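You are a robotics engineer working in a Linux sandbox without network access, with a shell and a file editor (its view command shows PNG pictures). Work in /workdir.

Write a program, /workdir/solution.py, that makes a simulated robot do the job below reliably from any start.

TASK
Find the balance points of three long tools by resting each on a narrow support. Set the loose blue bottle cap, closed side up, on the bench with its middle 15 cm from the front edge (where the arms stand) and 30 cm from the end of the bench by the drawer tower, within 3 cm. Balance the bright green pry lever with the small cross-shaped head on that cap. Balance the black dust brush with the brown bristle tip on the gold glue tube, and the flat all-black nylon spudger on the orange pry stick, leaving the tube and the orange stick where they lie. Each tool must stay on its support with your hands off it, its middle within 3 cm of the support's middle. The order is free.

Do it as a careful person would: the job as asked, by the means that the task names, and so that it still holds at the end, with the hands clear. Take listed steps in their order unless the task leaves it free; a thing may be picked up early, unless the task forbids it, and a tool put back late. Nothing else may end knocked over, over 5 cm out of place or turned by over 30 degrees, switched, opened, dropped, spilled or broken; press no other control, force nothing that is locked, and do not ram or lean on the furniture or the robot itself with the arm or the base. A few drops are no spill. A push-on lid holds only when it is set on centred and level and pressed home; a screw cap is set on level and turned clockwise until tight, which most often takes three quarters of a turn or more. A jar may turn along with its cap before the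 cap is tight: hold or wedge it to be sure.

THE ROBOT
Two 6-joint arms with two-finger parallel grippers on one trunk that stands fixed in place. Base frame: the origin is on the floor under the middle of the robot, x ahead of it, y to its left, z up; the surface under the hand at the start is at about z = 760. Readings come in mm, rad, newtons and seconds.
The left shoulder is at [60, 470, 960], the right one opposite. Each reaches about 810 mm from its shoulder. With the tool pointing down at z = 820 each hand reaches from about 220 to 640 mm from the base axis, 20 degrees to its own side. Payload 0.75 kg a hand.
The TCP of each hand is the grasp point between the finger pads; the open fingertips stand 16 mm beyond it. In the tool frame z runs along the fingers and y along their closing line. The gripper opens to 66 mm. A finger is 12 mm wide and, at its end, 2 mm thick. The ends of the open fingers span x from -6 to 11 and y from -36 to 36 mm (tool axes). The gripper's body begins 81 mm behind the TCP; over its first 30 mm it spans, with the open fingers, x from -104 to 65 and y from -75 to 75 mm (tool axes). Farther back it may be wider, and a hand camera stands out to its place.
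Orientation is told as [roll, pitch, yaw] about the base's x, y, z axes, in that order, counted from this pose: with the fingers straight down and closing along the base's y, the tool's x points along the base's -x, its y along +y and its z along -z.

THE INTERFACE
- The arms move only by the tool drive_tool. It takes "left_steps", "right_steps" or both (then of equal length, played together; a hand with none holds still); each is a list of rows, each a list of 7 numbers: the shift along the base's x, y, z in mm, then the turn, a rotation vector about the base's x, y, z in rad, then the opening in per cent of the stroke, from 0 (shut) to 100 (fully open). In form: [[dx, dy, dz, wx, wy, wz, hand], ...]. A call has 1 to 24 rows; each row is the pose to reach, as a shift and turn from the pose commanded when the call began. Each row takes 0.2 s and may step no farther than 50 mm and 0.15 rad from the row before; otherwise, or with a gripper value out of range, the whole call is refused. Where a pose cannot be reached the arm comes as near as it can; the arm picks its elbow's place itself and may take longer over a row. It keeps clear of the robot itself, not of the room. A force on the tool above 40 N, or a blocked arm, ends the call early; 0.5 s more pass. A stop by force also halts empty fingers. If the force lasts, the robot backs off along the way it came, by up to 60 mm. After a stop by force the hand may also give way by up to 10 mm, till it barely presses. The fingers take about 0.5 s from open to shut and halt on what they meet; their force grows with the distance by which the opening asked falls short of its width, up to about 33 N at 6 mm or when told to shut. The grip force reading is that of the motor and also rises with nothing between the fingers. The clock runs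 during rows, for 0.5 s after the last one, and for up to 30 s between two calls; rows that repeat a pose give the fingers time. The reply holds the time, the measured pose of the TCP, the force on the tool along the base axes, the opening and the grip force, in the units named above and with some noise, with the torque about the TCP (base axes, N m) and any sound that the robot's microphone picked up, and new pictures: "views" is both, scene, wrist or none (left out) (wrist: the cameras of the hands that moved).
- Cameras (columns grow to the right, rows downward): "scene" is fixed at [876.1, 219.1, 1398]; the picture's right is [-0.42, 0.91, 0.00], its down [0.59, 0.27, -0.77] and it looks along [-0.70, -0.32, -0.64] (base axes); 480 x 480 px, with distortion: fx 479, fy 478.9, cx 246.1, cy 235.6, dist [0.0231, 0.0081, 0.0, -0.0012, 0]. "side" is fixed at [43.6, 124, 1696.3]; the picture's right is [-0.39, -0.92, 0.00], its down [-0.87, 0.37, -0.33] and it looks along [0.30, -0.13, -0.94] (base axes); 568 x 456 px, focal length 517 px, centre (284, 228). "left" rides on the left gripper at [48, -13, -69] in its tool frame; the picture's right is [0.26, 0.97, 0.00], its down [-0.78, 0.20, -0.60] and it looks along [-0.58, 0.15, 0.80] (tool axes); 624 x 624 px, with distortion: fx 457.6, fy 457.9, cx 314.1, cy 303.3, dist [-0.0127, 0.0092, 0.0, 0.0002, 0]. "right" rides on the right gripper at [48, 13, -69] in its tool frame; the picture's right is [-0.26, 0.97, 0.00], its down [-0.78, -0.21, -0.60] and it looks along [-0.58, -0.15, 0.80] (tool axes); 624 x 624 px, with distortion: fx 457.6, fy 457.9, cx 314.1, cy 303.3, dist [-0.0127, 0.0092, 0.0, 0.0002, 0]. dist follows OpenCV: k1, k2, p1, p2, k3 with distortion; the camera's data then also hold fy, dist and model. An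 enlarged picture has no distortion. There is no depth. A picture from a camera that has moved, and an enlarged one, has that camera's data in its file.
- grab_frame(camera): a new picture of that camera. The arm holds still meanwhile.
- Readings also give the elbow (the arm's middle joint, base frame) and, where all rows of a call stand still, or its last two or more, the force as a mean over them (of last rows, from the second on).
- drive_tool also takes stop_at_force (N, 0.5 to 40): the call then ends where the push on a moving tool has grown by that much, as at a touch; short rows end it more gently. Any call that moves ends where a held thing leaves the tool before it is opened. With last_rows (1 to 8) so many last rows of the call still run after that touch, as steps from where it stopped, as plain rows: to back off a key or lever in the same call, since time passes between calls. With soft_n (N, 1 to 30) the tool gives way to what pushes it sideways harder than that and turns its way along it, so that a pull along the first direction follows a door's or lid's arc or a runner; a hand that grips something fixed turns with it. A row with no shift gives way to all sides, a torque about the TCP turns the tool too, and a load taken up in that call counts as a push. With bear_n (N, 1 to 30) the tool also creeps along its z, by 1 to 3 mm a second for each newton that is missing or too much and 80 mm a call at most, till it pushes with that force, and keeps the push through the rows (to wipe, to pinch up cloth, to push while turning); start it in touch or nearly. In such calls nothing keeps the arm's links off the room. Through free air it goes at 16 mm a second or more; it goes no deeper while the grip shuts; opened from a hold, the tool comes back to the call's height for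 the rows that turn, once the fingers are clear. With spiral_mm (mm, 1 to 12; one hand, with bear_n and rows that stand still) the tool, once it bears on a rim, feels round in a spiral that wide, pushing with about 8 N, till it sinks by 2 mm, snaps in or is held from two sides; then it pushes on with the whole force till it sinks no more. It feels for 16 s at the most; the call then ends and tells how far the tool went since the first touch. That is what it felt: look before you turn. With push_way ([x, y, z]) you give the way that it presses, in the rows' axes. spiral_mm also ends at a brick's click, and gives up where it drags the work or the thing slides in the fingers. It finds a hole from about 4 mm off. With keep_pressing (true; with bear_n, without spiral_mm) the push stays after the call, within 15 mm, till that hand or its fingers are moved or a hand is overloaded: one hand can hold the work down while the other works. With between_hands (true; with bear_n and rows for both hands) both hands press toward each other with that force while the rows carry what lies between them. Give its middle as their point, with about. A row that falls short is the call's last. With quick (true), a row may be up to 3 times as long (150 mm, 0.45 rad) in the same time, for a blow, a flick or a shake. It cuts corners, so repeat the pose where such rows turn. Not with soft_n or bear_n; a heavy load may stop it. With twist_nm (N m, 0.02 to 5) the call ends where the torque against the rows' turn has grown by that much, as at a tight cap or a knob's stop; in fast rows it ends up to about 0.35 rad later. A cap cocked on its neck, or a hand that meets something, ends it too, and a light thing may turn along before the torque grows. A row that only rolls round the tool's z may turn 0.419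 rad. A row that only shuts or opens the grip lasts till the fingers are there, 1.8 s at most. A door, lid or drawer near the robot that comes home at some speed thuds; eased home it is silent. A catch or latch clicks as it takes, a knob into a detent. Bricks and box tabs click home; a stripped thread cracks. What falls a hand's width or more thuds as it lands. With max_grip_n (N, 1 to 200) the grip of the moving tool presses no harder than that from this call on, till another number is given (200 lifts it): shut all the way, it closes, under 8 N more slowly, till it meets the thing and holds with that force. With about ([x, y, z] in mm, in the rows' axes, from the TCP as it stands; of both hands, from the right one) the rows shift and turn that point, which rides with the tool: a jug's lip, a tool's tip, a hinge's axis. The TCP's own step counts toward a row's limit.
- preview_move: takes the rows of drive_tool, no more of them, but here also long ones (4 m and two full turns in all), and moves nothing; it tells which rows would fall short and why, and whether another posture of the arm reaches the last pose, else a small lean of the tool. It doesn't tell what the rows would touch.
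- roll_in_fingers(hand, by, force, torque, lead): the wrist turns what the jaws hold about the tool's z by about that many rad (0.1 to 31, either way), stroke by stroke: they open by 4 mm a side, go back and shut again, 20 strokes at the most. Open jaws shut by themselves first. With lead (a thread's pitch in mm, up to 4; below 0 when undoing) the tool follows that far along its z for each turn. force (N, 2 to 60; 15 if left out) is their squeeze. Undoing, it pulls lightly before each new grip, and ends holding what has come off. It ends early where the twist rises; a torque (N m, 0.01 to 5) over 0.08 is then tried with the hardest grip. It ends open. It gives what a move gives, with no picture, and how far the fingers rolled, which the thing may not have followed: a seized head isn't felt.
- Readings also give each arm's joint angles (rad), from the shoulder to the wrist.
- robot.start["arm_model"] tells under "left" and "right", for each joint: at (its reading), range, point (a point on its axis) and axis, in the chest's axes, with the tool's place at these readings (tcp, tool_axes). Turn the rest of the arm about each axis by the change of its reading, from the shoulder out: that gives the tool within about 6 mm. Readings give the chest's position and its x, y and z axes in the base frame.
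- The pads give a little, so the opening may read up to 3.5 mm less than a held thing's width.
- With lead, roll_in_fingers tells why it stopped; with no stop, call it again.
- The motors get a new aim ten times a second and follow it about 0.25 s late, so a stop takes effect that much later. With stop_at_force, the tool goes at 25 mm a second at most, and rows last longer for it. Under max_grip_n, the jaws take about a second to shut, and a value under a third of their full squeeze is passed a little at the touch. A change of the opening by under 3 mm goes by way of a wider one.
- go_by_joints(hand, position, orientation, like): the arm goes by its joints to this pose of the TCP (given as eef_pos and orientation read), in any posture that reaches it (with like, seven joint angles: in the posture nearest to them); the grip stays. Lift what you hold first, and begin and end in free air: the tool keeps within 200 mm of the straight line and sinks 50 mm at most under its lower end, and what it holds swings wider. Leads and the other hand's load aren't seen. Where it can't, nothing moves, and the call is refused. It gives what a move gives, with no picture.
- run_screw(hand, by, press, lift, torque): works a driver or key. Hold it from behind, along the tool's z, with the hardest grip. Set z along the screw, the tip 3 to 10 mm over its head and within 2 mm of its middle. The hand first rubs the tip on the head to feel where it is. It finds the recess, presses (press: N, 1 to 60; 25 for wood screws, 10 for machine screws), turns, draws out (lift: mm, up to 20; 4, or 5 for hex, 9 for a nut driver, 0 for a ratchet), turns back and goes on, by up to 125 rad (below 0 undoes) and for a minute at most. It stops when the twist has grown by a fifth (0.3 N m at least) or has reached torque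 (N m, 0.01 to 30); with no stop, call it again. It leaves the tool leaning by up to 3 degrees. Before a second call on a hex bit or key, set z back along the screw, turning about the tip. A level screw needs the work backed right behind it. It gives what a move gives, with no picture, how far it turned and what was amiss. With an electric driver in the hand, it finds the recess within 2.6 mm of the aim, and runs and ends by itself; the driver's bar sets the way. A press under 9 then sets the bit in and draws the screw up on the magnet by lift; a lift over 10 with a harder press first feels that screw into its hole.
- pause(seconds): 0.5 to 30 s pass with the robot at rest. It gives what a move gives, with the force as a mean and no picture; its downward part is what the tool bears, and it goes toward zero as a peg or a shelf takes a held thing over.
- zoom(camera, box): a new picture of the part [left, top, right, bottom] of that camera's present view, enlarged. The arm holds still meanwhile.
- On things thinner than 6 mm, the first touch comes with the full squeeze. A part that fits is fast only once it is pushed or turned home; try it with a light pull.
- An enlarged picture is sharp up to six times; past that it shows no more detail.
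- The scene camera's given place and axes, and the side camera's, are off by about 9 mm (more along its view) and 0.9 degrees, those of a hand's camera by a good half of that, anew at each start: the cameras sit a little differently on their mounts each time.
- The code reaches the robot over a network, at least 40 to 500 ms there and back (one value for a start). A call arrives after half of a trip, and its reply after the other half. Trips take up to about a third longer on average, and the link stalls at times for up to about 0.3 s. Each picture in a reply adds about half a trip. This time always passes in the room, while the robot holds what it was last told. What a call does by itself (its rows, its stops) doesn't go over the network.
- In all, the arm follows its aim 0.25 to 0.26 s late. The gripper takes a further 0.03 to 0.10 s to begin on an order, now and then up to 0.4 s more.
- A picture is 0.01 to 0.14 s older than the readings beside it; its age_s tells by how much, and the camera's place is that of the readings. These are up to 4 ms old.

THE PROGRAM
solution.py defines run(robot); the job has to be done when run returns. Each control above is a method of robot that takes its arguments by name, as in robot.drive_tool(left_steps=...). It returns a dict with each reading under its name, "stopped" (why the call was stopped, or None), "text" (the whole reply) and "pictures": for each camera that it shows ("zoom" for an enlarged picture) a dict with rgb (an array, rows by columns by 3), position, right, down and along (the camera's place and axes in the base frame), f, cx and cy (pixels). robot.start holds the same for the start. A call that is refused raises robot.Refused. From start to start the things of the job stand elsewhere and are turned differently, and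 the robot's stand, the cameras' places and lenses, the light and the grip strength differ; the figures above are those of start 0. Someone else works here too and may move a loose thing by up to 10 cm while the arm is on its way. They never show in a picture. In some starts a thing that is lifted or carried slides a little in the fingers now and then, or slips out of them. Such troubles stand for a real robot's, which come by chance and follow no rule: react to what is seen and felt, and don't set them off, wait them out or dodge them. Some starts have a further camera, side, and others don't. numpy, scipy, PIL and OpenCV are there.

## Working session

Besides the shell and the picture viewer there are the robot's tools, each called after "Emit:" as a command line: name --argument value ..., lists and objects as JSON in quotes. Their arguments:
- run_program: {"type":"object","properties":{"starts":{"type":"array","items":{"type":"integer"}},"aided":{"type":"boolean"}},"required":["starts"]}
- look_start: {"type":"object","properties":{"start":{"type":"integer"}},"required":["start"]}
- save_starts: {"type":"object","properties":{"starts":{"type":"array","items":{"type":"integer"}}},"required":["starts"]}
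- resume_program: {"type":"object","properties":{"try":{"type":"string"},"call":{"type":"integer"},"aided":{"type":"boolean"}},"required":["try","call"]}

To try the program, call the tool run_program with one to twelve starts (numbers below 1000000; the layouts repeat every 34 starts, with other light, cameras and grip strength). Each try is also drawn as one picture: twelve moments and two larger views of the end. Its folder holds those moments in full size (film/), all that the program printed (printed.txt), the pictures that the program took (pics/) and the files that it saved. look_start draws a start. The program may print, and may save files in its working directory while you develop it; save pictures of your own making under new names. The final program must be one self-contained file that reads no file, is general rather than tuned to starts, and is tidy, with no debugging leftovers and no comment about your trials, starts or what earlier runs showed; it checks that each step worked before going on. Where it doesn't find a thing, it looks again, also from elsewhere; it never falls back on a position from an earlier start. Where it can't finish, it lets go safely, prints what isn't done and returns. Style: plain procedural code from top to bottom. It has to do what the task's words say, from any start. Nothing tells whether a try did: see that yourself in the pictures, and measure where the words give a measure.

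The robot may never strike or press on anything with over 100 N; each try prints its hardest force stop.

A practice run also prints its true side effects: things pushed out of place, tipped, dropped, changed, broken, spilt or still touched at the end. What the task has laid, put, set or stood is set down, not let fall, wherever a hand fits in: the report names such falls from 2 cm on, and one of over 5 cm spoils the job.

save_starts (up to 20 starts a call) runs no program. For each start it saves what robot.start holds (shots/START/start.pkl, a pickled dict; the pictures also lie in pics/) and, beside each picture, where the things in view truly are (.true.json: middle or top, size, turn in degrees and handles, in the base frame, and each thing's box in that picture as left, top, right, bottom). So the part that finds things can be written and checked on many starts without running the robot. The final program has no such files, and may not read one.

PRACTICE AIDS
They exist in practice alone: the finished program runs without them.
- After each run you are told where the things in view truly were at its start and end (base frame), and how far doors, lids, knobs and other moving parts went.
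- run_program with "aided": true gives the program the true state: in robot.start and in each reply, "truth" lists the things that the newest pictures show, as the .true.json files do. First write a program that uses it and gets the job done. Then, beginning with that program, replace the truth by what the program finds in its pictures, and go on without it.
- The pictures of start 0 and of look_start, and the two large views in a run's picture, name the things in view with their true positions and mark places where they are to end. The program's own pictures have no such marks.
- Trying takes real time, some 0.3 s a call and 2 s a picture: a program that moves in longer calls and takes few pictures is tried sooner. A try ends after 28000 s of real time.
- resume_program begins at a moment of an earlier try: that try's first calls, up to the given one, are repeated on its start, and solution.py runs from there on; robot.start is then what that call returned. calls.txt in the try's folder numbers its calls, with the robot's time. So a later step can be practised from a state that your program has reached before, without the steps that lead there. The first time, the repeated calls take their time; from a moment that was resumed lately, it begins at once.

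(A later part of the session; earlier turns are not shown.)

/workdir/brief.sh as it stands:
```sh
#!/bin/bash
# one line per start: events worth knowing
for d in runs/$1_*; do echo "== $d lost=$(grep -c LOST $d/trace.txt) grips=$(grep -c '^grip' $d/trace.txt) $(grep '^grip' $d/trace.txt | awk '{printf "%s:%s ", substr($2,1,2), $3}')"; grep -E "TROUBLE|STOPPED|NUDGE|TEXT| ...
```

Emit:
run_program --starts '[343,340,351,346,341,402,369,353,371,438]'

```text
start 343: the program ran to its end; ended at 430 s after 134 calls; force stops 0; side effects: none; picture: runs/031_start343/film.png
truly, at the start (base frame, mm): bottle cap middle [520.0, -160.0, 768.0], turned -90.0 degrees; repair bench top [460.0, 360.0, 760.0], turned -90.0 degrees; pry lever middle [388.0, -261.0, 762.0], turned -90.0 degrees; dust brush middle [521.0, 49.0, 764.0], turned -90.0 degrees; glue tube middle [441.0, -43.0, 769.0], turned 0.0 degrees; nylon spudger middle [435.0, 197.0, 762.0], turned -90.0 degrees; pry stick middle [458.0, 329.0, 761.0], turned 149.0 degrees; glue cap middle [441.0, -2.0, 769.0], turned 0.0 degrees; screw dish middle [565.0, 125.0, 767.0], turned -90.0 degrees; charger switch middle [614.0, -166.0, 783.0], turned to -12.0 degrees (shut -12.0, open 12.0); water bottle middle [576.0, -399.0, 844.0], turned -175.0 degrees; screen cloth middle [619.0, -277.0, 763.0], its own corners [[546.0, -218.0, 763.0], [561.0, -345.0, 765.0], [689.0, -335.0, 763.0], [673.0, -208.0, 763.0]], 100% lying open; temperature dial middle [663.0, 22.0, 790.0], turned to 0.0 degrees (shut 0.0, open 120.0); warming plate switch middle [672.0, -15.0, 791.0], turned to -12.0 degrees (shut -12.0, open 12.0); battery charger middle [690.0, -140.0, 787.0], turned -93.0 degrees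; battery clip middle [722.0, -142.0, 813.0], turned to -0.0 degrees (shut 0.0, open 100.0)
truly, at the end (base frame, mm): bottle cap middle [411.0, -152.0, 768.0], turned -32.0 degrees; repair bench top [460.0, 360.0, 760.0], turned -90.0 degrees; pry lever middle [415.0, -152.0, 778.0], turned -96.0 degrees; dust brush middle [448.0, -62.0, 771.0], turned -64.0 degrees; glue tube middle [442.0, -42.0, 769.0], turned 0.0 degrees; nylon spudger middle [453.0, 332.0, 765.0], turned -121.0 degrees; pry stick middle [458.0, 329.0, 761.0], turned 149.0 degrees; water bottle middle [576.0, -399.0, 844.0], turned -175.0 degrees; screen cloth middle [619.0, -277.0, 763.0], its own corners [[546.0, -218.0, 763.0], [561.0, -345.0, 765.0], [689.0, -335.0, 763.0], [673.0, -208.0, 763.0]], 100% lying open
truly, parts that move: charger switch turns from -12 (shut) to 12 (open) degrees: -12 at the start, -12 to -12 on the way, -12 at the end; temperature dial turns from 0 (shut) to 120 (open) degrees: 0 at the start, 0 to 0 on the way, 0 at the end; warming plate switch turns from -12 (shut) to 12 (open) degrees: -12 at the start, -12 to -12 on the way, -12 at the end; battery clip turns from 0 (shut) to 100 (open) degrees: -0 at the start, -0 to -0 on the way, -0 at the end; wallet flap turns from 178 (shut) to 0 (open) degrees: 0 at the start, 0 to 0 on the way, 0 at the end; start key slides from 0 (shut) to 2 (open) mm: -0 at the start, -0 to -0 on the way, -0 at the end

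start 340: the program ran to its end; ended at 596 s after 210 calls; force stops 0; side effects: none; picture: runs/031_start340/film.png
truly, at the start (base frame, mm): bottle cap middle [470.0, -160.0, 768.0], turned -90.0 degrees; repair bench top [410.0, 360.0, 760.0], turned -90.0 degrees; pry lever middle [406.0, -352.0, 762.0], turned -90.0 degrees; dust brush middle [286.0, 107.0, 764.0], turned -90.0 degrees; glue tube middle [391.0, -43.0, 769.0], turned 0.0 degrees; nylon spudger middle [285.0, 138.0, 762.0], turned -90.0 degrees; pry stick middle [400.0, 201.0, 761.0], turned -155.0 degrees; charger switch middle [564.0, -166.0, 783.0], turned to -12.0 degrees (shut -12.0, open 12.0); glue cap middle [391.0, -2.0, 769.0], turned 0.0 degrees; water bottle middle [527.0, -402.0, 844.0], turned 155.0 degrees; screen cloth middle [569.0, -277.0, 763.0], its own corners [[496.0, -218.0, 763.0], [511.0, -345.0, 765.0], [639.0, -335.0, 763.0], [623.0, -208.0, 763.0]], 100% lying open; screw dish middle [515.0, 125.0, 767.0], turned -90.0 degrees; battery charger middle [640.0, -140.0, 787.0], turned -93.0 degrees; battery clip middle [672.0, -142.0, 813.0], turned to -0.0 degrees (shut 0.0, open 100.0); warming plate switch middle [622.0, -15.0, 791.0], turned to -12.0 degrees (shut -12.0, open 12.0); temperature dial middle [613.0, 22.0, 790.0], turned to 0.0 degrees (shut 0.0, open 120.0)
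truly, at the end (base frame, mm): bottle cap middle [360.0, -151.0, 768.0], turned -53.0 degrees; repair bench top [410.0, 360.0, 760.0], turned -90.0 degrees; pry lever middle [364.0, -152.0, 778.0], turned -100.0 degrees; dust brush middle [386.0, -56.0, 773.0], turned 63.0 degrees; glue tube middle [391.0, -42.0, 769.0], turned 0.0 degrees; nylon spudger middle [395.0, 200.0, 765.0], turned -65.0 degrees; pry stick middle [400.0, 201.0, 761.0], turned -155.0 degrees; water bottle middle [527.0, -402.0, 844.0], turned 155.0 degrees; screen cloth middle [569.0, -277.0, 763.0], its own corners [[496.0, -218.0, 763.0], [511.0, -345.0, 765.0], [639.0, -335.0, 763.0], [623.0, -208.0, 763.0]], 100% lying open; charger switch middle [564.0, -166.0, 783.0], turned to -12.0 degrees (shut -12.0, open 12.0); screw dish middle [515.0, 125.0, 767.0], turned -90.0 degrees
truly, parts that move: charger switch turns from -12 (shut) to 12 (open) degrees: -12 at the start, -12 to -12 on the way, -12 at the end; battery clip turns from 0 (shut) to 100 (open) degrees: -0 at the start, -0 to -0 on the way, -0 at the end; warming plate switch turns from -12 (shut) to 12 (open) degrees: -12 at the start, -12 to -12 on the way, -12 at the end; temperature dial turns from 0 (shut) to 120 (open) degrees: 0 at the start, 0 to 0 on the way, 0 at the end; wallet flap turns from 178 (shut) to 0 (open) degrees: 0 at the start, 0 to 0 on the way, 0 at the end; start key slides from 0 (shut) to 2 (open) mm: -0 at the start, -0 to -0 on the way, -0 at the end
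brush: the right arm was stopped: stopped in row 9 (right hand): the held thing left the tool; the commanded pose is now the measured one

start 351: the program ran to its end; ended at 453 s after 130 calls; force stops 0; side effects: none; picture: runs/031_start351/film.png
truly, at the start (base frame, mm): bottle cap middle [470.0, -210.0, 768.0], turned -90.0 degrees; repair bench top [410.0, 310.0, 760.0], turned -90.0 degrees; pry lever middle [247.0, -333.0, 762.0], turned -90.0 degrees; dust brush middle [339.0, 107.0, 764.0], turned -90.0 degrees; glue tube middle [391.0, -93.0, 769.0], turned 0.0 degrees; nylon spudger middle [363.0, 68.0, 762.0], turned -90.0 degrees; pry stick middle [398.0, 297.0, 761.0], turned 103.0 degrees; glue cap middle [391.0, -52.0, 769.0], turned 0.0 degrees; screw dish middle [515.0, 75.0, 767.0], turned -90.0 degrees; charger switch middle [564.0, -216.0, 783.0], turned to -12.0 degrees (shut -12.0, open 12.0); temperature dial middle [613.0, -28.0, 790.0], turned to 0.0 degrees (shut 0.0, open 120.0); water bottle middle [522.0, -458.0, 844.0], turned -113.0 degrees; screen cloth middle [569.0, -327.0, 763.0], its own corners [[496.0, -268.0, 763.0], [511.0, -395.0, 765.0], [639.0, -385.0, 763.0], [623.0, -258.0, 763.0]], 100% lying open; warming plate switch middle [622.0, -65.0, 791.0], turned to -12.0 degrees (shut -12.0, open 12.0); battery charger middle [640.0, -190.0, 787.0], turned -93.0 degrees; battery clip middle [672.0, -192.0, 813.0], turned to -0.0 degrees (shut 0.0, open 100.0)
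truly, at the end (base frame, mm): bottle cap middle [360.0, -198.0, 768.0], turned -104.0 degrees; repair bench top [410.0, 310.0, 760.0], turned -90.0 degrees; pry lever middle [369.0, -198.0, 778.0], turned -95.0 degrees; dust brush middle [395.0, -112.0, 772.0], turned -64.0 degrees; glue tube middle [391.0, -93.0, 769.0], turned 0.0 degrees; nylon spudger middle [397.0, 301.0, 765.0], turned -167.0 degrees; pry stick middle [398.0, 297.0, 761.0], turned 103.0 degrees; water bottle middle [522.0, -458.0, 844.0], turned -113.0 degrees; screen cloth middle [569.0, -327.0, 763.0], its own corners [[496.0, -268.0, 763.0], [511.0, -395.0, 765.0], [639.0, -385.0, 763.0], [623.0, -258.0, 763.0]], 100% lying open; charger switch middle [564.0, -216.0, 783.0], turned to -12.0 degrees (shut -12.0, open 12.0); glue cap middle [391.0, -52.0, 769.0], turned 0.0 degrees
truly, parts that move: charger switch turns from -12 (shut) to 12 (open) degrees: -12 at the start, -12 to -12 on the way, -12 at the end; temperature dial turns from 0 (shut) to 120 (open) degrees: 0 at the start, 0 to 0 on the way, 0 at the end; warming plate switch turns from -12 (shut) to 12 (open) degrees: -12 at the start, -12 to -12 on the way, -12 at the end; battery clip turns from 0 (shut) to 100 (open) degrees: -0 at the start, -0 to -0 on the way, -0 at the end; plus contact pin slides from 0 (shut) to 1 (open) mm: -0 at the start, -0 to -0 on the way, -0 at the end; wallet flap turns from 178 (shut) to 0 (open) degrees: 0 at the start, 0 to 0 on the way, 0 at the end; start key slides from 0 (shut) to 2 (open) mm: -0 at the start, -0 to -0 on the way, -0 at the end

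start 346: the program ran to its end; ended at 407 s after 128 calls; force stops 0; side effects: none; picture: runs/031_start346/film.png
truly, at the start (base frame, mm): bottle cap middle [520.0, -160.0, 768.0], turned -90.0 degrees; repair bench top [460.0, 360.0, 760.0], turned -90.0 degrees; pry lever middle [406.0, -305.0, 762.0], turned -90.0 degrees; dust brush middle [426.0, 69.0, 764.0], turned -90.0 degrees; glue tube middle [441.0, -43.0, 769.0], turned 0.0 degrees; nylon spudger middle [361.0, 108.0, 762.0], turned -90.0 degrees; pry stick middle [300.0, 207.0, 761.0], turned 122.0 degrees; glue cap middle [441.0, -2.0, 769.0], turned 0.0 degrees; screw dish middle [565.0, 125.0, 767.0], turned -90.0 degrees; charger switch middle [614.0, -166.0, 783.0], turned to -12.0 degrees (shut -12.0, open 12.0); water bottle middle [604.0, -408.0, 844.0], turned 4.0 degrees; screen cloth middle [619.0, -277.0, 763.0], its own corners [[546.0, -218.0, 763.0], [561.0, -345.0, 765.0], [689.0, -335.0, 763.0], [673.0, -208.0, 763.0]], 100% lying open; temperature dial middle [663.0, 22.0, 790.0], turned to 0.0 degrees (shut 0.0, open 120.0); warming plate switch middle [672.0, -15.0, 791.0], turned to -12.0 degrees (shut -12.0, open 12.0); battery charger middle [690.0, -140.0, 787.0], turned -93.0 degrees; battery clip middle [722.0, -142.0, 813.0], turned to -0.0 degrees (shut 0.0, open 100.0)
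truly, at the end (base frame, mm): bottle cap middle [413.0, -149.0, 768.0], turned -32.0 degrees; repair bench top [460.0, 360.0, 760.0], turned -90.0 degrees; pry lever middle [415.0, -151.0, 778.0], turned -131.0 degrees; dust brush middle [444.0, -60.0, 773.0], turned -63.0 degrees; glue tube middle [441.0, -43.0, 769.0], turned 0.0 degrees; nylon spudger middle [296.0, 213.0, 765.0], turned -148.0 degrees; pry stick middle [300.0, 207.0, 761.0], turned 122.0 degrees; water bottle middle [604.0, -408.0, 844.0], turned 4.0 degrees; screen cloth middle [619.0, -277.0, 763.0], its own corners [[546.0, -218.0, 763.0], [561.0, -345.0, 765.0], [689.0, -335.0, 763.0], [673.0, -208.0, 763.0]], 100% lying open
truly, parts that move: charger switch turns from -12 (shut) to 12 (open) degrees: -12 at the start, -12 to -12 on the way, -12 at the end; temperature dial turns from 0 (shut) to 120 (open) degrees: 0 at the start, 0 to 0 on the way, 0 at the end; warming plate switch turns from -12 (shut) to 12 (open) degrees: -12 at the start, -12 to -12 on the way, -12 at the end; battery clip turns from 0 (shut) to 100 (open) degrees: -0 at the start, -0 to -0 on the way, -0 at the end; start key slides from 0 (shut) to 2 (open) mm: -0 at the start, -0 to -0 on the way, -0 at the end; bath lid turns from 0 (shut) to 100 (open) degrees: -0 at the start, -0 to -0 on the way, -0 at the end

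start 341: the program ran to its end; ended at 435 s after 146 calls; force stops 0; side effects: none; picture: runs/031_start341/film.png
truly, at the start (base frame, mm): bottle cap middle [470.0, -210.0, 768.0], turned -90.0 degrees; repair bench top [410.0, 310.0, 760.0], turned -90.0 degrees; pry lever middle [422.0, -325.0, 762.0], turned -90.0 degrees; dust brush middle [431.0, -16.0, 764.0], turned -90.0 degrees; glue tube middle [391.0, -93.0, 769.0], turned 0.0 degrees; nylon spudger middle [308.0, 132.0, 762.0], turned -90.0 degrees; pry stick middle [312.0, 256.0, 761.0], turned 81.0 degrees; glue cap middle [391.0, -52.0, 769.0], turned 0.0 degrees; charger switch middle [564.0, -216.0, 783.0], turned to -12.0 degrees (shut -12.0, open 12.0); screw dish middle [515.0, 75.0, 767.0], turned -90.0 degrees; screen cloth middle [569.0, -327.0, 763.0], its own corners [[496.0, -268.0, 763.0], [511.0, -395.0, 765.0], [639.0, -385.0, 763.0], [623.0, -258.0, 763.0]], 100% lying open; water bottle middle [562.0, -453.0, 844.0], turned 162.0 degrees; battery charger middle [640.0, -190.0, 787.0], turned -93.0 degrees; battery clip middle [672.0, -192.0, 813.0], turned to -0.0 degrees (shut 0.0, open 100.0); temperature dial middle [613.0, -28.0, 790.0], turned to 0.0 degrees (shut 0.0, open 120.0); warming plate switch middle [622.0, -65.0, 791.0], turned to -12.0 degrees (shut -12.0, open 12.0)
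truly, at the end (base frame, mm): bottle cap middle [363.0, -196.0, 768.0], turned -120.0 degrees; repair bench top [410.0, 310.0, 760.0], turned -90.0 degrees; pry lever middle [367.0, -196.0, 778.0], turned -89.0 degrees; dust brush middle [394.0, -110.0, 773.0], turned -70.0 degrees; glue tube middle [391.0, -93.0, 769.0], turned 0.0 degrees; nylon spudger middle [312.0, 261.0, 765.0], turned 171.0 degrees; pry stick middle [312.0, 256.0, 761.0], turned 81.0 degrees; water bottle middle [562.0, -453.0, 844.0], turned 162.0 degrees; screen cloth middle [569.0, -327.0, 763.0], its own corners [[496.0, -268.0, 763.0], [511.0, -395.0, 765.0], [639.0, -385.0, 763.0], [623.0, -258.0, 763.0]], 100% lying open; charger switch middle [564.0, -216.0, 783.0], turned to -12.0 degrees (shut -12.0, open 12.0); glue cap middle [391.0, -52.0, 769.0], turned 0.0 degrees
truly, parts that move: charger switch turns from -12 (shut) to 12 (open) degrees: -12 at the start, -12 to -12 on the way, -12 at the end; battery clip turns from 0 (shut) to 100 (open) degrees: -0 at the start, -0 to -0 on the way, -0 at the end; temperature dial turns from 0 (shut) to 120 (open) degrees: 0 at the start, 0 to 0 on the way, 0 at the end; warming plate switch turns from -12 (shut) to 12 (open) degrees: -12 at the start, -12 to -12 on the way, -12 at the end; wallet flap turns from 178 (shut) to 0 (open) degrees: 0 at the start, 0 to 0 on the way, 0 at the end; minus contact pin slides from 0 (shut) to 1 (open) mm: -0 at the start, -0 to -0 on the way, -0 at the end; plus contact pin slides from 0 (shut) to 1 (open) mm: -0 at the start, -0 to -0 on the way, -0 at the end; start key slides from 0 (shut) to 2 (open) mm: -0 at the start, -0 to -0 on the way, -0 at the end

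start 402: the program ran to its end; ended at 527 s after 174 calls; force stops 0; side effects: none; picture: runs/031_start402/film.png
truly, at the start (base frame, mm): bottle cap middle [520.0, -160.0, 768.0], turned -90.0 degrees; repair bench top [460.0, 360.0, 760.0], turned -90.0 degrees; pry lever middle [483.0, -314.0, 762.0], turned -90.0 degrees; dust brush middle [364.0, 26.0, 764.0], turned -90.0 degrees; glue tube middle [441.0, -43.0, 769.0], turned 0.0 degrees; nylon spudger middle [379.0, 95.0, 762.0], turned -90.0 degrees; pry stick middle [331.0, 176.0, 761.0], turned -61.0 degrees; glue cap middle [441.0, -2.0, 769.0], turned 0.0 degrees; screw dish middle [565.0, 125.0, 767.0], turned -90.0 degrees; charger switch middle [614.0, -166.0, 783.0], turned to -12.0 degrees (shut -12.0, open 12.0); temperature dial middle [663.0, 22.0, 790.0], turned to 0.0 degrees (shut 0.0, open 120.0); warming plate switch middle [672.0, -15.0, 791.0], turned to -12.0 degrees (shut -12.0, open 12.0); screen cloth middle [619.0, -277.0, 763.0], its own corners [[546.0, -218.0, 763.0], [561.0, -345.0, 765.0], [689.0, -335.0, 763.0], [673.0, -208.0, 763.0]], 100% lying open; water bottle middle [626.0, -389.0, 844.0], turned 70.0 degrees; battery charger middle [690.0, -140.0, 787.0], turned -93.0 degrees
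truly, at the end (base frame, mm): bottle cap middle [411.0, -151.0, 768.0], turned -29.0 degrees; repair bench top [460.0, 360.0, 760.0], turned -90.0 degrees; pry lever middle [414.0, -152.0, 778.0], turned -125.0 degrees; dust brush middle [436.0, -58.0, 773.0], turned -116.0 degrees; glue tube middle [441.0, -43.0, 769.0], turned 0.0 degrees; nylon spudger middle [328.0, 181.0, 765.0], turned -151.0 degrees; pry stick middle [331.0, 176.0, 761.0], turned -61.0 degrees; water bottle middle [626.0, -389.0, 844.0], turned 70.0 degrees; screen cloth middle [619.0, -277.0, 763.0], its own corners [[546.0, -218.0, 763.0], [561.0, -345.0, 765.0], [689.0, -335.0, 763.0], [673.0, -208.0, 763.0]], 100% lying open
truly, parts that move: charger switch turns from -12 (shut) to 12 (open) degrees: -12 at the start, -12 to -12 on the way, -12 at the end; temperature dial turns from 0 (shut) to 120 (open) degrees: 0 at the start, 0 to 0 on the way, 0 at the end; warming plate switch turns from -12 (shut) to 12 (open) degrees: -12 at the start, -12 to -12 on the way, -12 at the end; battery clip turns from 0 (shut) to 100 (open) degrees: -0 at the start, -0 to -0 on the way, -0 at the end; start key slides from 0 (shut) to 2 (open) mm: -0 at the start, -0 to -0 on the way, -0 at the end; minus contact pin slides from 0 (shut) to 1 (open) mm: -0 at the start, -0 to -0 on the way, -0 at the end; bath lid turns from 0 (shut) to 100 (open) degrees: -0 at the start, -0 to -0 on the way, -0 at the end

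start 369: the program ran to its end; ended at 354 s after 126 calls; force stops 0; side effects: none; picture: runs/031_start369/film.png
truly, at the start (base frame, mm): bottle cap middle [470.0, -210.0, 768.0], turned -90.0 degrees; repair bench top [410.0, 310.0, 760.0], turned -90.0 degrees; pry lever middle [376.0, -319.0, 762.0], turned -90.0 degrees; dust brush middle [305.0, 32.0, 764.0], turned -90.0 degrees; glue tube middle [391.0, -93.0, 769.0], turned 0.0 degrees; nylon spudger middle [269.0, 54.0, 762.0], turned -90.0 degrees; pry stick middle [377.0, 250.0, 761.0], turned -28.0 degrees; glue cap middle [391.0, -52.0, 769.0], turned 0.0 degrees; charger switch middle [564.0, -216.0, 783.0], turned to -12.0 degrees (shut -12.0, open 12.0); screw dish middle [515.0, 75.0, 767.0], turned -90.0 degrees; water bottle middle [528.0, -452.0, 844.0], turned 17.0 degrees; screen cloth middle [569.0, -327.0, 763.0], its own corners [[496.0, -268.0, 763.0], [511.0, -395.0, 765.0], [639.0, -385.0, 763.0], [623.0, -258.0, 763.0]], 100% lying open; battery charger middle [640.0, -190.0, 787.0], turned -93.0 degrees; battery clip middle [672.0, -192.0, 813.0], turned to -0.0 degrees (shut 0.0, open 100.0); warming plate switch middle [622.0, -65.0, 791.0], turned to -12.0 degrees (shut -12.0, open 12.0); temperature dial middle [613.0, -28.0, 790.0], turned to 0.0 degrees (shut 0.0, open 120.0)
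truly, at the end (base frame, mm): bottle cap middle [362.0, -201.0, 768.0], turned -90.0 degrees; repair bench top [410.0, 310.0, 760.0], turned -90.0 degrees; pry lever middle [367.0, -201.0, 778.0], turned -94.0 degrees; dust brush middle [394.0, -110.0, 773.0], turned -64.0 degrees; glue tube middle [391.0, -92.0, 769.0], turned 0.0 degrees; nylon spudger middle [371.0, 254.0, 765.0], turned -118.0 degrees; pry stick middle [377.0, 250.0, 761.0], turned -28.0 degrees; water bottle middle [528.0, -452.0, 844.0], turned 17.0 degrees; screen cloth middle [569.0, -327.0, 763.0], its own corners [[496.0, -268.0, 763.0], [511.0, -395.0, 765.0], [639.0, -385.0, 763.0], [623.0, -258.0, 763.0]], 100% lying open; charger switch middle [564.0, -216.0, 783.0], turned to -12.0 degrees (shut -12.0, open 12.0); glue cap middle [391.0, -51.0, 769.0], turned 0.0 degrees
truly, parts that move: charger switch turns from -12 (shut) to 12 (open) degrees: -12 at the start, -12 to -12 on the way, -12 at the end; battery clip turns from 0 (shut) to 100 (open) degrees: -0 at the start, -0 to -0 on the way, -0 at the end; warming plate switch turns from -12 (shut) to 12 (open) degrees: -12 at the start, -12 to -12 on the way, -12 at the end; temperature dial turns from 0 (shut) to 120 (open) degrees: 0 at the start, 0 to 0 on the way, 0 at the end; wallet flap turns from 178 (shut) to 0 (open) degrees: 0 at the start, 0 to 0 on the way, 0 at the end; plus contact pin slides from 0 (shut) to 1 (open) mm: -0 at the start, -0 to -0 on the way, -0 at the end; start key slides from 0 (shut) to 2 (open) mm: -0 at the start, -0 to -0 on the way, -0 at the end; bath lid turns from 0 (shut) to 100 (open) degrees: -0 at the start, -0 to -0 on the way, -0 at the end

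start 353: the program ran to its end; ended at 454 s after 148 calls; force stops 0; side effects: none; picture: runs/031_start353/film.png
truly, at the start (base frame, mm): bottle cap middle [470.0, -210.0, 768.0], turned -90.0 degrees; repair bench top [410.0, 310.0, 760.0], turned -90.0 degrees; pry lever middle [435.0, -253.0, 762.0], turned -90.0 degrees; dust brush middle [356.0, 78.0, 764.0], turned -90.0 degrees; glue tube middle [391.0, -93.0, 769.0], turned 0.0 degrees; nylon spudger middle [281.0, 212.0, 762.0], turned -90.0 degrees; pry stick middle [446.0, 184.0, 761.0], turned -143.0 degrees; glue cap middle [391.0, -52.0, 769.0], turned 0.0 degrees; screw dish middle [515.0, 75.0, 767.0], turned -90.0 degrees; charger switch middle [564.0, -216.0, 783.0], turned to -12.0 degrees (shut -12.0, open 12.0); temperature dial middle [613.0, -28.0, 790.0], turned to 0.0 degrees (shut 0.0, open 120.0); warming plate switch middle [622.0, -65.0, 791.0], turned to -12.0 degrees (shut -12.0, open 12.0); battery charger middle [640.0, -190.0, 787.0], turned -93.0 degrees; battery clip middle [672.0, -192.0, 813.0], turned to -0.0 degrees (shut 0.0, open 100.0); screen cloth middle [569.0, -327.0, 763.0], its own corners [[496.0, -268.0, 763.0], [511.0, -395.0, 765.0], [639.0, -385.0, 763.0], [623.0, -258.0, 763.0]], 100% lying open; water bottle middle [561.0, -454.0, 844.0], turned 146.0 degrees
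truly, at the end (base frame, mm): bottle cap middle [360.0, -199.0, 768.0], turned -108.0 degrees; repair bench top [410.0, 310.0, 760.0], turned -90.0 degrees; pry lever middle [366.0, -200.0, 778.0], turned -91.0 degrees; dust brush middle [387.0, -108.0, 773.0], turned -119.0 degrees; glue tube middle [391.0, -93.0, 769.0], turned 0.0 degrees; nylon spudger middle [443.0, 179.0, 765.0], turned -28.0 degrees; pry stick middle [446.0, 184.0, 761.0], turned -143.0 degrees; water bottle middle [561.0, -454.0, 844.0], turned 146.0 degrees; screen cloth middle [569.0, -327.0, 763.0], its own corners [[496.0, -268.0, 763.0], [511.0, -395.0, 765.0], [639.0, -385.0, 763.0], [623.0, -258.0, 763.0]], 100% lying open; charger switch middle [564.0, -216.0, 783.0], turned to -12.0 degrees (shut -12.0, open 12.0); glue cap middle [391.0, -52.0, 769.0], turned 0.0 degrees
truly, parts that move: charger switch turns from -12 (shut) to 12 (open) degrees: -12 at the start, -12 to -12 on the way, -12 at the end; temperature dial turns from 0 (shut) to 120 (open) degrees: 0 at the start, 0 to 0 on the way, 0 at the end; warming plate switch turns from -12 (shut) to 12 (open) degrees: -12 at the start, -12 to -12 on the way, -12 at the end; battery clip turns from 0 (shut) to 100 (open) degrees: -0 at the start, -0 to -0 on the way, -0 at the end; wallet flap turns from 178 (shut) to 0 (open) degrees: 0 at the start, 0 to 0 on the way, 0 at the end; minus contact pin slides from 0 (shut) to 1 (open) mm: -0 at the start, -0 to -0 on the way, -0 at the end; plus contact pin slides from 0 (shut) to 1 (open) mm: -0 at the start, -0 to -0 on the way, -0 at the end; start key slides from 0 (shut) to 2 (open) mm: -0 at the start, -0 to -0 on the way, -0 at the end

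start 371: the program ran to its end; ended at 382 s after 131 calls; force stops 0; side effects: none; picture: runs/031_start371/film.png
truly, at the start (base frame, mm): bottle cap middle [520.0, -160.0, 768.0], turned -90.0 degrees; repair bench top [460.0, 360.0, 760.0], turned -90.0 degrees; pry lever middle [440.0, -294.0, 762.0], turned -90.0 degrees; dust brush middle [539.0, 60.0, 764.0], turned -90.0 degrees; glue tube middle [441.0, -43.0, 769.0], turned 0.0 degrees; nylon spudger middle [370.0, 110.0, 762.0], turned -90.0 degrees; pry stick middle [491.0, 207.0, 761.0], turned 174.0 degrees; glue cap middle [441.0, -2.0, 769.0], turned 0.0 degrees; screw dish middle [565.0, 125.0, 767.0], turned -90.0 degrees; temperature dial middle [663.0, 22.0, 790.0], turned to 0.0 degrees (shut 0.0, open 120.0); water bottle middle [591.0, -401.0, 844.0], turned -126.0 degrees; charger switch middle [614.0, -166.0, 783.0], turned to -12.0 degrees (shut -12.0, open 12.0); warming plate switch middle [672.0, -15.0, 791.0], turned to -12.0 degrees (shut -12.0, open 12.0); screen cloth middle [619.0, -277.0, 763.0], its own corners [[546.0, -218.0, 763.0], [561.0, -345.0, 765.0], [689.0, -335.0, 763.0], [673.0, -208.0, 763.0]], 100% lying open; battery charger middle [690.0, -140.0, 787.0], turned -93.0 degrees; battery clip middle [722.0, -142.0, 813.0], turned to -0.0 degrees (shut 0.0, open 100.0)
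truly, at the end (base frame, mm): bottle cap middle [411.0, -152.0, 768.0], turned -90.0 degrees; repair bench top [460.0, 360.0, 760.0], turned -90.0 degrees; pry lever middle [415.0, -152.0, 778.0], turned -88.0 degrees; dust brush middle [436.0, -57.0, 773.0], turned -119.0 degrees; glue tube middle [442.0, -42.0, 769.0], turned 0.0 degrees; nylon spudger middle [488.0, 228.0, 765.0], turned -150.0 degrees; pry stick middle [491.0, 207.0, 761.0], turned 174.0 degrees; water bottle middle [591.0, -401.0, 844.0], turned -126.0 degrees; screen cloth middle [619.0, -277.0, 763.0], its own corners [[546.0, -218.0, 763.0], [561.0, -345.0, 765.0], [689.0, -335.0, 763.0], [673.0, -208.0, 763.0]], 100% lying open
truly, parts that move: temperature dial turns from 0 (shut) to 120 (open) degrees: 0 at the start, 0 to 0 on the way, 0 at the end; charger switch turns from -12 (shut) to 12 (open) degrees: -12 at the start, -12 to -12 on the way, -12 at the end; warming plate switch turns from -12 (shut) to 12 (open) degrees: -12 at the start, -12 to -12 on the way, -12 at the end; battery clip turns from 0 (shut) to 100 (open) degrees: -0 at the start, -0 to -0 on the way, -0 at the end; wallet flap turns from 178 (shut) to 0 (open) degrees: 0 at the start, 0 to 0 on the way, 0 at the end; start key slides from 0 (shut) to 2 (open) mm: -0 at the start, -0 to -0 on the way, -0 at the end

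start 438: the program ran to its end; ended at 351 s after 120 calls; force stops 0; side effects: none; picture: runs/031_start438/film.png
truly, at the start (base frame, mm): bottle cap middle [520.0, -260.0, 768.0], turned -90.0 degrees; repair bench top [460.0, 260.0, 760.0], turned -90.0 degrees; pry lever middle [439.0, -445.0, 762.0], turned -90.0 degrees; dust brush middle [325.0, -6.0, 764.0], turned -90.0 degrees; glue tube middle [441.0, -143.0, 769.0], turned 0.0 degrees; nylon spudger middle [422.0, 52.0, 762.0], turned -90.0 degrees; pry stick middle [398.0, 183.0, 761.0], turned 110.0 degrees; glue cap middle [441.0, -102.0, 769.0], turned 0.0 degrees; screw dish middle [565.0, 25.0, 767.0], turned -90.0 degrees; charger switch middle [614.0, -266.0, 783.0], turned to -12.0 degrees (shut -12.0, open 12.0); temperature dial middle [663.0, -78.0, 790.0], turned to 0.0 degrees (shut 0.0, open 120.0); water bottle middle [580.0, -507.0, 844.0], turned -23.0 degrees; warming plate switch middle [672.0, -115.0, 791.0], turned to -12.0 degrees (shut -12.0, open 12.0); screen cloth middle [619.0, -377.0, 763.0], its own corners [[546.0, -318.0, 763.0], [561.0, -445.0, 765.0], [688.0, -435.0, 763.0], [673.0, -308.0, 763.0]], 100% lying open; battery charger middle [690.0, -240.0, 787.0], turned -93.0 degrees
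truly, at the end (base frame, mm): bottle cap middle [412.0, -247.0, 768.0], turned -106.0 degrees; repair bench top [460.0, 260.0, 760.0], turned -90.0 degrees; pry lever middle [417.0, -247.0, 778.0], turned -83.0 degrees; dust brush middle [436.0, -157.0, 773.0], turned -118.0 degrees; glue tube middle [442.0, -142.0, 769.0], turned 0.0 degrees; nylon spudger middle [396.0, 188.0, 765.0], turned -160.0 degrees; pry stick middle [398.0, 183.0, 761.0], turned 110.0 degrees; water bottle middle [580.0, -507.0, 844.0], turned -23.0 degrees; glue cap middle [442.0, -101.0, 769.0], turned 0.0 degrees; screen cloth middle [619.0, -377.0, 763.0], its own corners [[546.0, -318.0, 763.0], [561.0, -445.0, 765.0], [688.0, -435.0, 763.0], [673.0, -308.0, 763.0]], 100% lying open; charger switch middle [614.0, -266.0, 783.0], turned to -12.0 degrees (shut -12.0, open 12.0)
truly, parts that move: charger switch turns from -12 (shut) to 12 (open) degrees: -12 at the start, -12 to -12 on the way, -12 at the end; temperature dial turns from 0 (shut) to 120 (open) degrees: 0 at the start, 0 to 0 on the way, 0 at the end; warming plate switch turns from -12 (shut) to 12 (open) degrees: -12 at the start, -12 to -12 on the way, -12 at the end; battery clip turns from 0 (shut) to 100 (open) degrees: -0 at the start, -0 to -0 on the way, -0 at the end; wallet flap turns from 178 (shut) to 0 (open) degrees: 0 at the start, 0 to 0 on the way, 0 at the end; minus contact pin slides from 0 (shut) to 1 (open) mm: -0 at the start, -0 to -0 on the way, -0 at the end; plus contact pin slides from 0 (shut) to 1 (open) mm: -0 at the start, -0 to -0 on the way, -0 at the end; start key slides from 0 (shut) to 2 (open) mm: -0 at the start, -0 to -0 on the way, -0 at the end
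```

```bash
cd /workdir && ./brief.sh 031 | grep -v "stops so far"; grep -v "^see\|^move" runs/031_start340/trace.txt | cut -c1-190 | grep -v "stops so far" | head -90
```

```text
== runs/031_start340 lost=0 grips=10 br:5.5 br:6.2 br:6.0 br:6.2 br:5.3 br:6.2 sp:6.2 ca:31.1 le:6.0 le:6.2 
      1 STOPPED 149.4 stopped in row 9 (right hand): the held thing left the tool; the commanded pose is now the measured one
      1 TROUBLE the right arm was stopped: stopped in row 9 (right hand): the held thing left the tool; the commanded pose is now the measured one
brush apart 18.4 lift 10.5 tilt -0.6 gap -11.0;spudger apart 6.2 lift 3.3 tilt 0.0 gap -4.3;lever apart 11.0 lift 15.7 tilt -0.9 gap -15.6;
== runs/031_start341 lost=0 grips=6 br:6.1 br:6.3 sp:6.1 ca:31.1 le:5.9 le:6.3 
brush apart 20.1 lift 9.7 tilt -3.2 gap -11.2;spudger apart 7.0 lift 3.5 tilt 0.3 gap -4.8;lever apart 10.6 lift 15.4 tilt -1.5 gap -15.5;
== runs/031_start343 lost=0 grips=5 br:5.7 br:6.0 sp:5.6 ca:30.9 le:6.0 
brush apart 24.6 lift 8.0 tilt -4.7 gap -12.2;spudger apart 6.8 lift 3.5 tilt -0.1 gap -4.7;lever apart 11.3 lift 15.8 tilt -1.0 gap -15.5;
== runs/031_start346 lost=0 grips=5 br:5.9 br:6.1 sp:6.1 ca:31.0 le:6.3 
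brush apart 20.3 lift 9.2 tilt -1.3 gap -11.1;spudger apart 9.0 lift 3.5 tilt -0.3 gap -4.8;lever apart 10.7 lift 15.8 tilt -1.0 gap -15.5;
== runs/031_start351 lost=0 grips=5 br:5.5 br:7.0 sp:6.0 ca:31.0 le:6.2 
brush apart 22.3 lift 8.6 tilt -1.7 gap -12.2;spudger apart 5.8 lift 3.1 tilt 1.0 gap -4.6;lever apart 12.9 lift 15.7 tilt -1.2 gap -15.3;
== runs/031_start353 lost=0 grips=6 br:5.3 br:7.1 sp:6.2 ca:30.7 le:5.9 le:6.2 
brush apart 18.7 lift 10.4 tilt -1.1 gap -11.2;spudger apart 6.0 lift 3.0 tilt -0.3 gap -4.4;lever apart 11.5 lift 15.9 tilt -1.1 gap -15.2;
== runs/031_start369 lost=0 grips=5 br:5.7 br:6.6 sp:5.7 ca:30.8 le:6.2 
brush apart 24.0 lift 9.3 tilt -1.7 gap -12.2;spudger apart 8.5 lift 3.5 tilt 0.1 gap -4.2;lever apart 11.6 lift 15.9 tilt -0.9 gap -15.2;
== runs/031_start371 lost=0 grips=5 br:5.8 br:6.4 sp:5.4 ca:31.0 le:6.1 
brush apart 19.2 lift 10.3 tilt -1.6 gap -11.5;spudger apart 21.8 lift 3.2 tilt -0.2 gap -5.2;lever apart 11.1 lift 15.8 tilt -1.0 gap -15.7;
== runs/031_start402 lost=0 grips=8 br:5.9 br:6.6 br:5.5 br:6.9 sp:6.1 ca:30.9 le:5.9 le:6.2 
brush apart 19.4 lift 10.3 tilt -0.3 gap -11.6;spudger apart 9.0 lift 4.0 tilt 1.0 gap -4.5;lever apart 10.5 lift 15.5 tilt -0.9 gap -15.3;
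== runs/031_start438 lost=0 grips=5 br:6.1 br:6.8 sp:5.6 ca:31.1 le:6.1 
brush apart 18.7 lift 10.0 tilt -1.2 gap -11.4;spudger apart 7.1 lift 3.6 tilt 0.0 gap -5.0;lever apart 11.2 lift 15.7 tilt -1.3 gap -15.5;
bench [213.0, -451.0] 0.0 goal [363.0, -151.0, 760.0]
rough lever 0.41 ([407.1, -353.5, 762.5], -0.5)
rough cap 0.42 ([471.9, -162.3, 768.0], 0.1)
rough stick 0.54 ([402.8, 198.8, 761.5], 114.7)
rough tube 0.24 ([387.9, -42.7, 769.0], 82.3)
rough brush 0.36 ([288.0, 104.8, 763.6], -0.0)
rough spudger 0.17 ([287.5, 136.6, 762.0], -0.2)
 see 0 left ok aim [215.6, 134.7, 117.9] err [-4.0, 3.3, -4.7] [0.5, -0.6, 0.2] shift [0.9, 3.7, 0.2] [0.7, 0.8, 2.2] w 66.0 F [-2.7, 8.2, -1.0]
 see 1 left ok aim [215.5, 50.7, 117.9] err [0.4, 1.8, -1.4] [0.1, -0.1, -0.4] shift [1.0, 3.8, -0.3] [0.7, 0.7, 2.0] w 66.0 F [-6.8, 14.1, -1.6]
close brush 0.32 ([287.5, 105.1, 5.1], -0.2, 'tilt', -0.5)
 see 2 right ok aim [319.5, -27.5, 111.7] err [-4.1, -1.7, -5.3] [-1.1, -0.3, -0.1] shift [0.0, -4.5, 0.2] [0.1, 1.3, 0.5] w 66.0 F [-9.2, -15.3, -2.1]
 see 3 right ok aim [402.7, -38.8, 111.7] err [-0.8, -0.2, 0.5] [0.3, -0.3, 0.5] shift [-0.2, -4.3, 0.3] [0.3, 1.2, 0.7] w 66.0 F [-10.0, -12.0, -0.3]
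close tube 0.24 ([393.2, -42.1, 9.0], 89.4, 'tilt', 0.0)
balanced? brush apart 181.0 lift 0.0 tilt 0.0 gap 97.5
plan brush 12.08 left [313.4, 105.3, 762.6] [-0.01 -0.55  0.  ] hold [19.1, -0.0, -12.9] end [389.7, -60.0, 773.0] [-0.49 -0.55  0.32]
plan brush 2.27 right [250.4, 105.6, 761.5] [-0.01 -0.15  0.1 ] hold [-39.9, 0.0, 4.0] end [389.7, -150.0, 763.6] [ 0.5  -0.15  0.2 ]
 see 4 right ok aim [250.4, 105.6, 46.5] err [1.3, -2.5, -2.2] [-1.2, -0.3, -0.2] shift [1.9, -5.3, -1.7] [-0.6, 1.1, 0.6] w 19.1 F [-7.4, -28.2, 0.5]
  still brush 0.41 [0.0, -0.3, 0.0] shown 0.50
 see 5 right ok aim [250.4, 105.6, 12.5] err [0.3, 0.1, -2.4] [-0.1, -0.2, -0.2] shift [2.2, -5.1, -1.3] [-0.7, 0.8, 0.4] w 19.1 F [-3.2, -8.6, 1.7]
  still brush 0.40 [0.0, -0.4, 0.0] shown 0.37
 see 6 right ok aim [250.4, 105.6, 1.0] err [0.8, -0.7, 2.0] [-0.1, -0.2, -0.2] shift [2.3, -5.3, -1.2] [-0.9, 0.6, 0.3] w 19.3 F [-3.7, -12.1, 4.4]
 see 7 right ok aim [250.4, 105.6, 0.6] err [0.8, -0.3, 2.6] [-0.0, -0.2, -0.1] shift [2.3, -5.4, -1.1] [-1.0, 0.5, 0.3] w 19.8 F [1.4, 7.1, 5.9]
grip brush 5.5 [251.4, 105.7, 762.9]
 see 8 right ok aim [251.4, 105.7, 39.9] err [-1.4, -2.4, -10.2] [-0.5, 0.9, 0.2] shift [1.9, -5.2, -1.0] [-0.6, 0.9, 0.6] w 5.5 F [3.9, 16.2, -4.9]
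 see 9 right ok aim [251.4, 105.7, 48.6] err [2.5, 1.6, 3.2] [0.4, -0.1, 0.0] shift [1.7, -5.0, -1.3] [-0.6, 1.0, 0.6] w 5.5 F [5.4, 16.2, -2.9]
 see 10 right ok aim [286.1, 14.3, 39.9] err [0.8, 1.1, 0.8] [0.7, -0.2, -0.9] shift [1.6, -5.8, -0.8] [-0.3, 0.8, 0.2] w 5.5 F [6.3, 15.0, -4.2]
 see 11 right ok aim [320.7, -77.2, 39.9] err [-0.2, 0.7, 1.0] [0.4, 0.2, -0.0] shift [1.1, -5.8, -0.3] [0.1, 0.7, 0.1] w 5.5 F [9.0, 12.3, -3.7]
 see 12 right ok aim [355.4, -168.6, 39.9] err [-2.9, 0.4, 2.3] [0.7, 0.3, 0.4] shift [0.1, -5.2, 0.3] [0.6, 0.5, 0.1] w 5.5 F [4.9, 5.2, -3.2]
 see 13 right ok aim [355.4, -168.6, 6.9] err [-0.6, -0.4, -0.7] [-0.2, 0.3, 0.6] shift [0.4, -5.2, 0.5] [0.4, 0.4, 0.0] w 5.5 F [-9.1, -8.1, 0.4]
 see 14 right ok aim [355.4, -168.6, 2.2] err [0.7, 1.0, 0.5] [0.1, -0.1, -0.5] shift [0.6, -5.4, 0.9] [0.3, 0.2, -0.1] w 5.3 F [4.0, 1.8, 5.1]
release brush off [1.1, 0.2, -0.1] slope 0.2 hand [ 0.49 -0.16  0.2 ]
 see 15 right ok aim [345.3, -210.4, 111.7] err [-3.0, 0.2, -0.5] [0.2, 1.1, 0.3] shift [-1.6, -4.4, 0.4] [0.6, 1.1, 0.3] w 66.0 F [-9.9, -9.2, -2.3]
 see 16 right ok aim [305.6, -136.4, 111.7] err [0.4, -2.2, -0.9] [-0.5, 0.3, 0.3] shift [-0.9, -5.1, 0.2] [0.3, 1.2, 0.4] w 66.0 F [-7.4, -10.1, -2.4]
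close brush 0.34 ([389.5, -151.6, 4.2], 27.7, 'tilt', -1.8)
 see 17 right ok aim [284.4, -32.1, 111.7] err [2.4, 1.5, 0.8] [-0.5, -0.1, 0.1] shift [-0.0, -4.5, 0.3] [0.0, 1.1, 0.5] w 66.0 F [-2.3, -5.0, -0.6]
 see 18 right ok aim [368.4, -33.0, 111.7] err [-1.3, -0.6, 1.9] [0.2, 0.2, 0.0] shift [-0.6, -4.2, 0.3] [0.3, 1.3, 0.7] w 66.0 F [-2.4, -3.5, 1.1]
close tube 0.24 ([393.3, -42.0, 9.0], 89.5, 'tilt', 0.0)
balanced? brush apart 109.9 lift 0.0 tilt 0.0 gap 34.4
plan brush 9.67 right [411.4, -140.0, 760.7] [0.49 0.15 0.  ] hold [23.2, 0.0, 0.6] end [389.8, -60.0, 773.0] [-0.49  0.15  0.32]
 see 19 right ok aim [411.4, -140.0, 45.7] err [0.5, -0.9, -0.9] [0.6, -0.3, -0.2] shift [-1.0, -5.0, 1.5] [0.8, 1.4, 0.4] w 19.3 F [-9.5, -8.9, 0.6]
  still brush 0.43 [0.0, -0.2, 0.0] shown 0.47
 see 20 right ok aim [411.4, -140.0, 11.7] err [0.9, 0.3, -0.2] [0.0, -0.1, -0.0] shift [-0.7, -5.1, 1.9] [0.6, 1.3, 0.3] w 19.3 F [-6.0, -7.3, 1.6]
  still brush 0.34 [-0.0, -0.2, 0.0] shown 0.33
 see 21 right ok aim [411.4, -140.0, 0.2] err [0.4, -0.2, 2.2] [0.3, -0.3, 0.0] shift [-0.9, -5.1, 1.8] [0.7, 1.3, 0.4] w 19.3 F [-2.1, -3.4, 3.1]
 see 22 right ok aim [411.4, -140.0, -0.5] err [0.8, 0.2, 2.1] [0.0, -0.1, 0.1] shift [-0.9, -5.0, 1.7] [0.7, 1.2, 0.4] w 19.3 F [-0.5, -1.3, 3.1]
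grip brush 6.2 [412.5, -138.8, 761.3]
 see 23 right ok aim [412.5, -138.8, 38.3] err [1.4, 1.0, -0.2] [0.1, 0.1, 0.1] shift [-0.8, -4.6, 1.6] [0.7, 1.4, 0.4] w 6.2 F [3.4, 3.8, -4.5]
STOPPED 149.4 stopped in row 9 (right hand): the held thing left the tool; the commanded pose is now the measured one
TROUBLE the right arm was stopped: stopped in row 9 (right hand): the held thing left the tool; the commanded pose is now the measured one
 see 24 right ok aim [319.9, -137.8, 111.7] err [2.2, 0.8, -1.8] [-0.6, -0.5, -0.1] shift [-1.0, -3.7, 0.4] [0.3, 1.2, 0.4] w 66.0 F [8.0, 10.1, -1.4]
 see 25 right ok aim [319.5, -53.8, 111.7] err [-0.1, -0.0, -3.6] [-0.4, 0.4, -0.0] shift [-0.7, -4.7, 0.3] [0.1, 1.3, 0.5] w 66.0 F [2.6, 2.6, 1.3]
close brush 0.38 ([379.8, -99.1, 4.7], 0.8, 'tilt', -0.7)
 see 26 right ok aim [284.5, -32.1, 111.7] err [-0.0, 0.4, -1.1] [-0.2, -0.0, 0.0] shift [-0.1, -4.6, 0.0] [0.0, 1.2, 0.5] w 66.0 F [4.3, 7.1, -2.0]
 see 27 right ok aim [368.5, -32.8, 111.7] err [-1.1, 0.6, 0.8] [0.1, 0.2, 0.2] shift [-0.5, -4.2, 0.5] [0.3, 1.2, 0.6] w 66.0 F [-8.3, -11.6, -2.1]
close tube 0.23 ([393.3, -42.0, 9.0], 89.4, 'tilt', 0.0)
balanced? brush apart 58.8 lift 0.0 tilt 0.0 gap 7.5
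plan brush 11.97 right [359.3, -99.5, 760.7] [ 0.01 -0.15  0.  ] hold [-23.2, -0.0, 0.6] end [396.4, -60.1, 773.0] [ 0.47 -0.15  0.32]
plan brush 0.87 right [422.3, -98.5, 760.0] [0.01 0.   0.  ] hold [40.0, -0.0, -3.6] end [336.4, -150.1, 763.6] [-0.5 -0.   0.2]
 see 28 right ok aim [422.3, -98.5, 45.0] err [-0.5, 0.2, 2.4] [0.5, -0.2, -0.2] shift [-0.9, -4.2, 0.6] [0.5, 1.2, 0.5] w 18.6 F [3.0, 5.1, 3.0]
  still brush 0.54 [-0.0, -0.1, 0.0] shown 0.52
 see 29 right ok aim [422.3, -98.5, 11.0] err [0.6, 0.6, 0.9] [0.2, 0.1, -0.1] shift [-0.8, -4.7, 0.5] [0.5, 1.2, 0.3] w 18.6 F [-13.1, -13.1, 1.8]
  still brush 0.52 [-0.0, -0.2, 0.0] shown 0.37
 see 30 right ok aim [422.3, -98.5, -0.5] err [0.4, 0.3, 1.2] [-0.2, 0.1, 0.1] shift [-0.8, -4.7, 0.9] [0.5, 1.2, 0.4] w 18.2 F [5.9, 6.6, 5.9]
grip brush 6.0 [423.3, -96.5, 760.9]
 see 31 right ok aim [423.3, -96.5, 37.9] err [0.0, 0.1, -1.3] [-0.1, 0.0, -0.1] shift [-0.8, -4.2, 0.6] [0.5, 1.1, 0.5] w 6.0 F [3.3, 2.2, -5.3]
 see 32 right ok aim [398.0, -132.9, 37.9] err [0.5, 2.1, 1.5] [0.0, -0.4, -0.0] shift [-0.6, -3.3, 0.6] [0.4, 0.9, 0.2] w 6.0 F [0.2, 1.8, -4.5]
 see 33 right ok aim [372.7, -169.3, 37.9] err [-0.3, 0.4, -1.0] [-0.5, -0.4, -0.2] shift [-0.2, -2.6, 0.3] [0.2, 0.7, 0.1] w 6.0 F [8.4, 8.5, -3.8]
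 see 34 right ok aim [372.7, -169.3, 4.9] err [0.4, -0.6, -2.3] [-0.2, 0.2, -0.3] shift [0.4, -2.8, 0.8] [0.1, 0.5, 0.0] w 6.0 F [2.6, 3.0, 2.2]
 see 35 right ok aim [372.7, -169.3, 0.2] err [1.2, -0.1, 1.6] [-0.1, -0.1, 0.4] shift [0.3, -3.1, 0.7] [0.0, 0.5, 0.0] w 6.0 F [3.8, 2.0, 4.3]
release brush off [1.1, 0.2, 0.8] slope 0.2 hand [-0.49 -0.01  0.2 ]
 see 36 right ok aim [288.7, -103.0, 111.7] err [-2.3, -1.2, -1.8] [-0.1, 1.0, 0.6] shift [-0.4, -4.0, 0.6] [0.2, 1.1, 0.4] w 66.0 F [-7.0, -9.9, -1.9]
 see 37 right ok aim [249.0, -177.0, 111.7] err [-1.3, 0.7, 0.2] [0.2, -0.1, -0.1] shift [-1.2, -3.7, 0.2] [0.1, 1.1, 0.3] w 66.0 F [7.2, 11.4, -2.0]
close brush 0.38 ([335.5, -148.3, 4.3], -28.5, 'tilt', -0.7)
 see 38 right ok aim [284.5, -32.1, 111.7] err [-0.6, -0.6, 3.0] [0.1, 0.0, 0.3] shift [0.1, -4.5, 0.1] [0.1, 1.2, 0.5] w 66.0 F [-0.5, -1.9, 1.5]
 see 39 right ok aim [368.5, -32.9, 111.7] err [-1.7, -0.4, 0.8] [0.1, 0.1, 0.1] shift [-0.6, -4.2, 0.2] [0.3, 1.3, 0.7] w 66.0 F [-5.1, -8.4, -1.2]
close tube 0.23 ([393.3, -42.0, 9.0], 89.5, 'tilt', 0.0)
balanced? brush apart 121.1 lift 0.0 tilt 0.0 gap 53.1
plan brush 9.54 right [357.8, -160.3, 760.7] [-0.5   0.15  0.  ] hold [23.2, 0.0, 0.6] end [389.8, -59.9, 773.0] [-0.49  0.15  0.32]
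 see 40 right ok aim [357.8, -160.3, 45.7] err [1.0, 4.4, 2.5] [0.4, -0.6, -0.2] shift [-0.1, -1.9, 1.6] [0.5, 0.9, 0.2] w 24.2 F [1.8, 2.3, 2.3]
  still brush 0.46 [-0.0, -0.2, 0.0] shown 0.47
 see 41 right ok aim [357.8, -160.3, 11.7] err [-0.5, -0.4, 0.3] [-0.0, -0.1, 0.0] shift [-0.4, -2.0, 1.9] [0.7, 0.9, 0.1] w 18.9 F [-0.6, 0.1, 0.8]
  still brush 0.46 [0.0, -0.3, 0.0] shown 0.34
 see 42 right ok aim [357.8, -160.3, 0.2] err [0.3, -0.4, 1.2] [-0.1, -0.2, -0.1] shift [-0.3, -1.8, 1.9] [0.7, 0.9, 0.2] w 18.4 F [-5.4, -4.5, 3.6]
grip brush 6.2 [358.0, -160.1, 761.7]
 see 43 right ok aim [358.0, -160.1, 38.7] err [-0.8, -0.6, 0.3] [-0.1, 0.2, 0.1] shift [-0.4, -1.4, 1.7] [0.6, 1.0, 0.3] w 6.2 F [-0.6, -0.9, -4.9]
 see 44 right ok aim [410.4, -70.2, 38.8] err [1.8, -2.1, -0.5] [-0.4, -0.3, -0.1] shift [0.9, -2.8, 1.7] [0.5, 0.6, 0.2] w 6.2 F [-6.4, -6.6, 0.9]
  still tube 0.27 [-0.0, 0.5, 0.0] shown 0.85
 see 45 right ok aim [410.4, -70.2, 15.2] err [0.6, 0.3, -0.5] [0.0, -0.2, 0.0] shift [1.2, -2.9, 1.7] [0.4, 0.6, 0.1] w 6.2 F [4.1, 3.5, 3.6]
 see 46 right ok aim [410.4, -70.2, 10.5] err [0.8, -0.0, 1.3] [-0.0, -0.1, 0.0] shift [1.1, -3.0, 2.0] [0.4, 0.5, 0.1] w 6.2 F [-2.7, -3.7, 3.9]
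 see 47 right ok aim [410.4, -70.2, 10.5] err [1.1, 0.4, 1.2] [0.1, -0.2, -0.1] shift [1.3, -2.9, 2.0] [0.4, 0.5, 0.2] w 6.2 F [-7.2, -7.1, 2.5]
```

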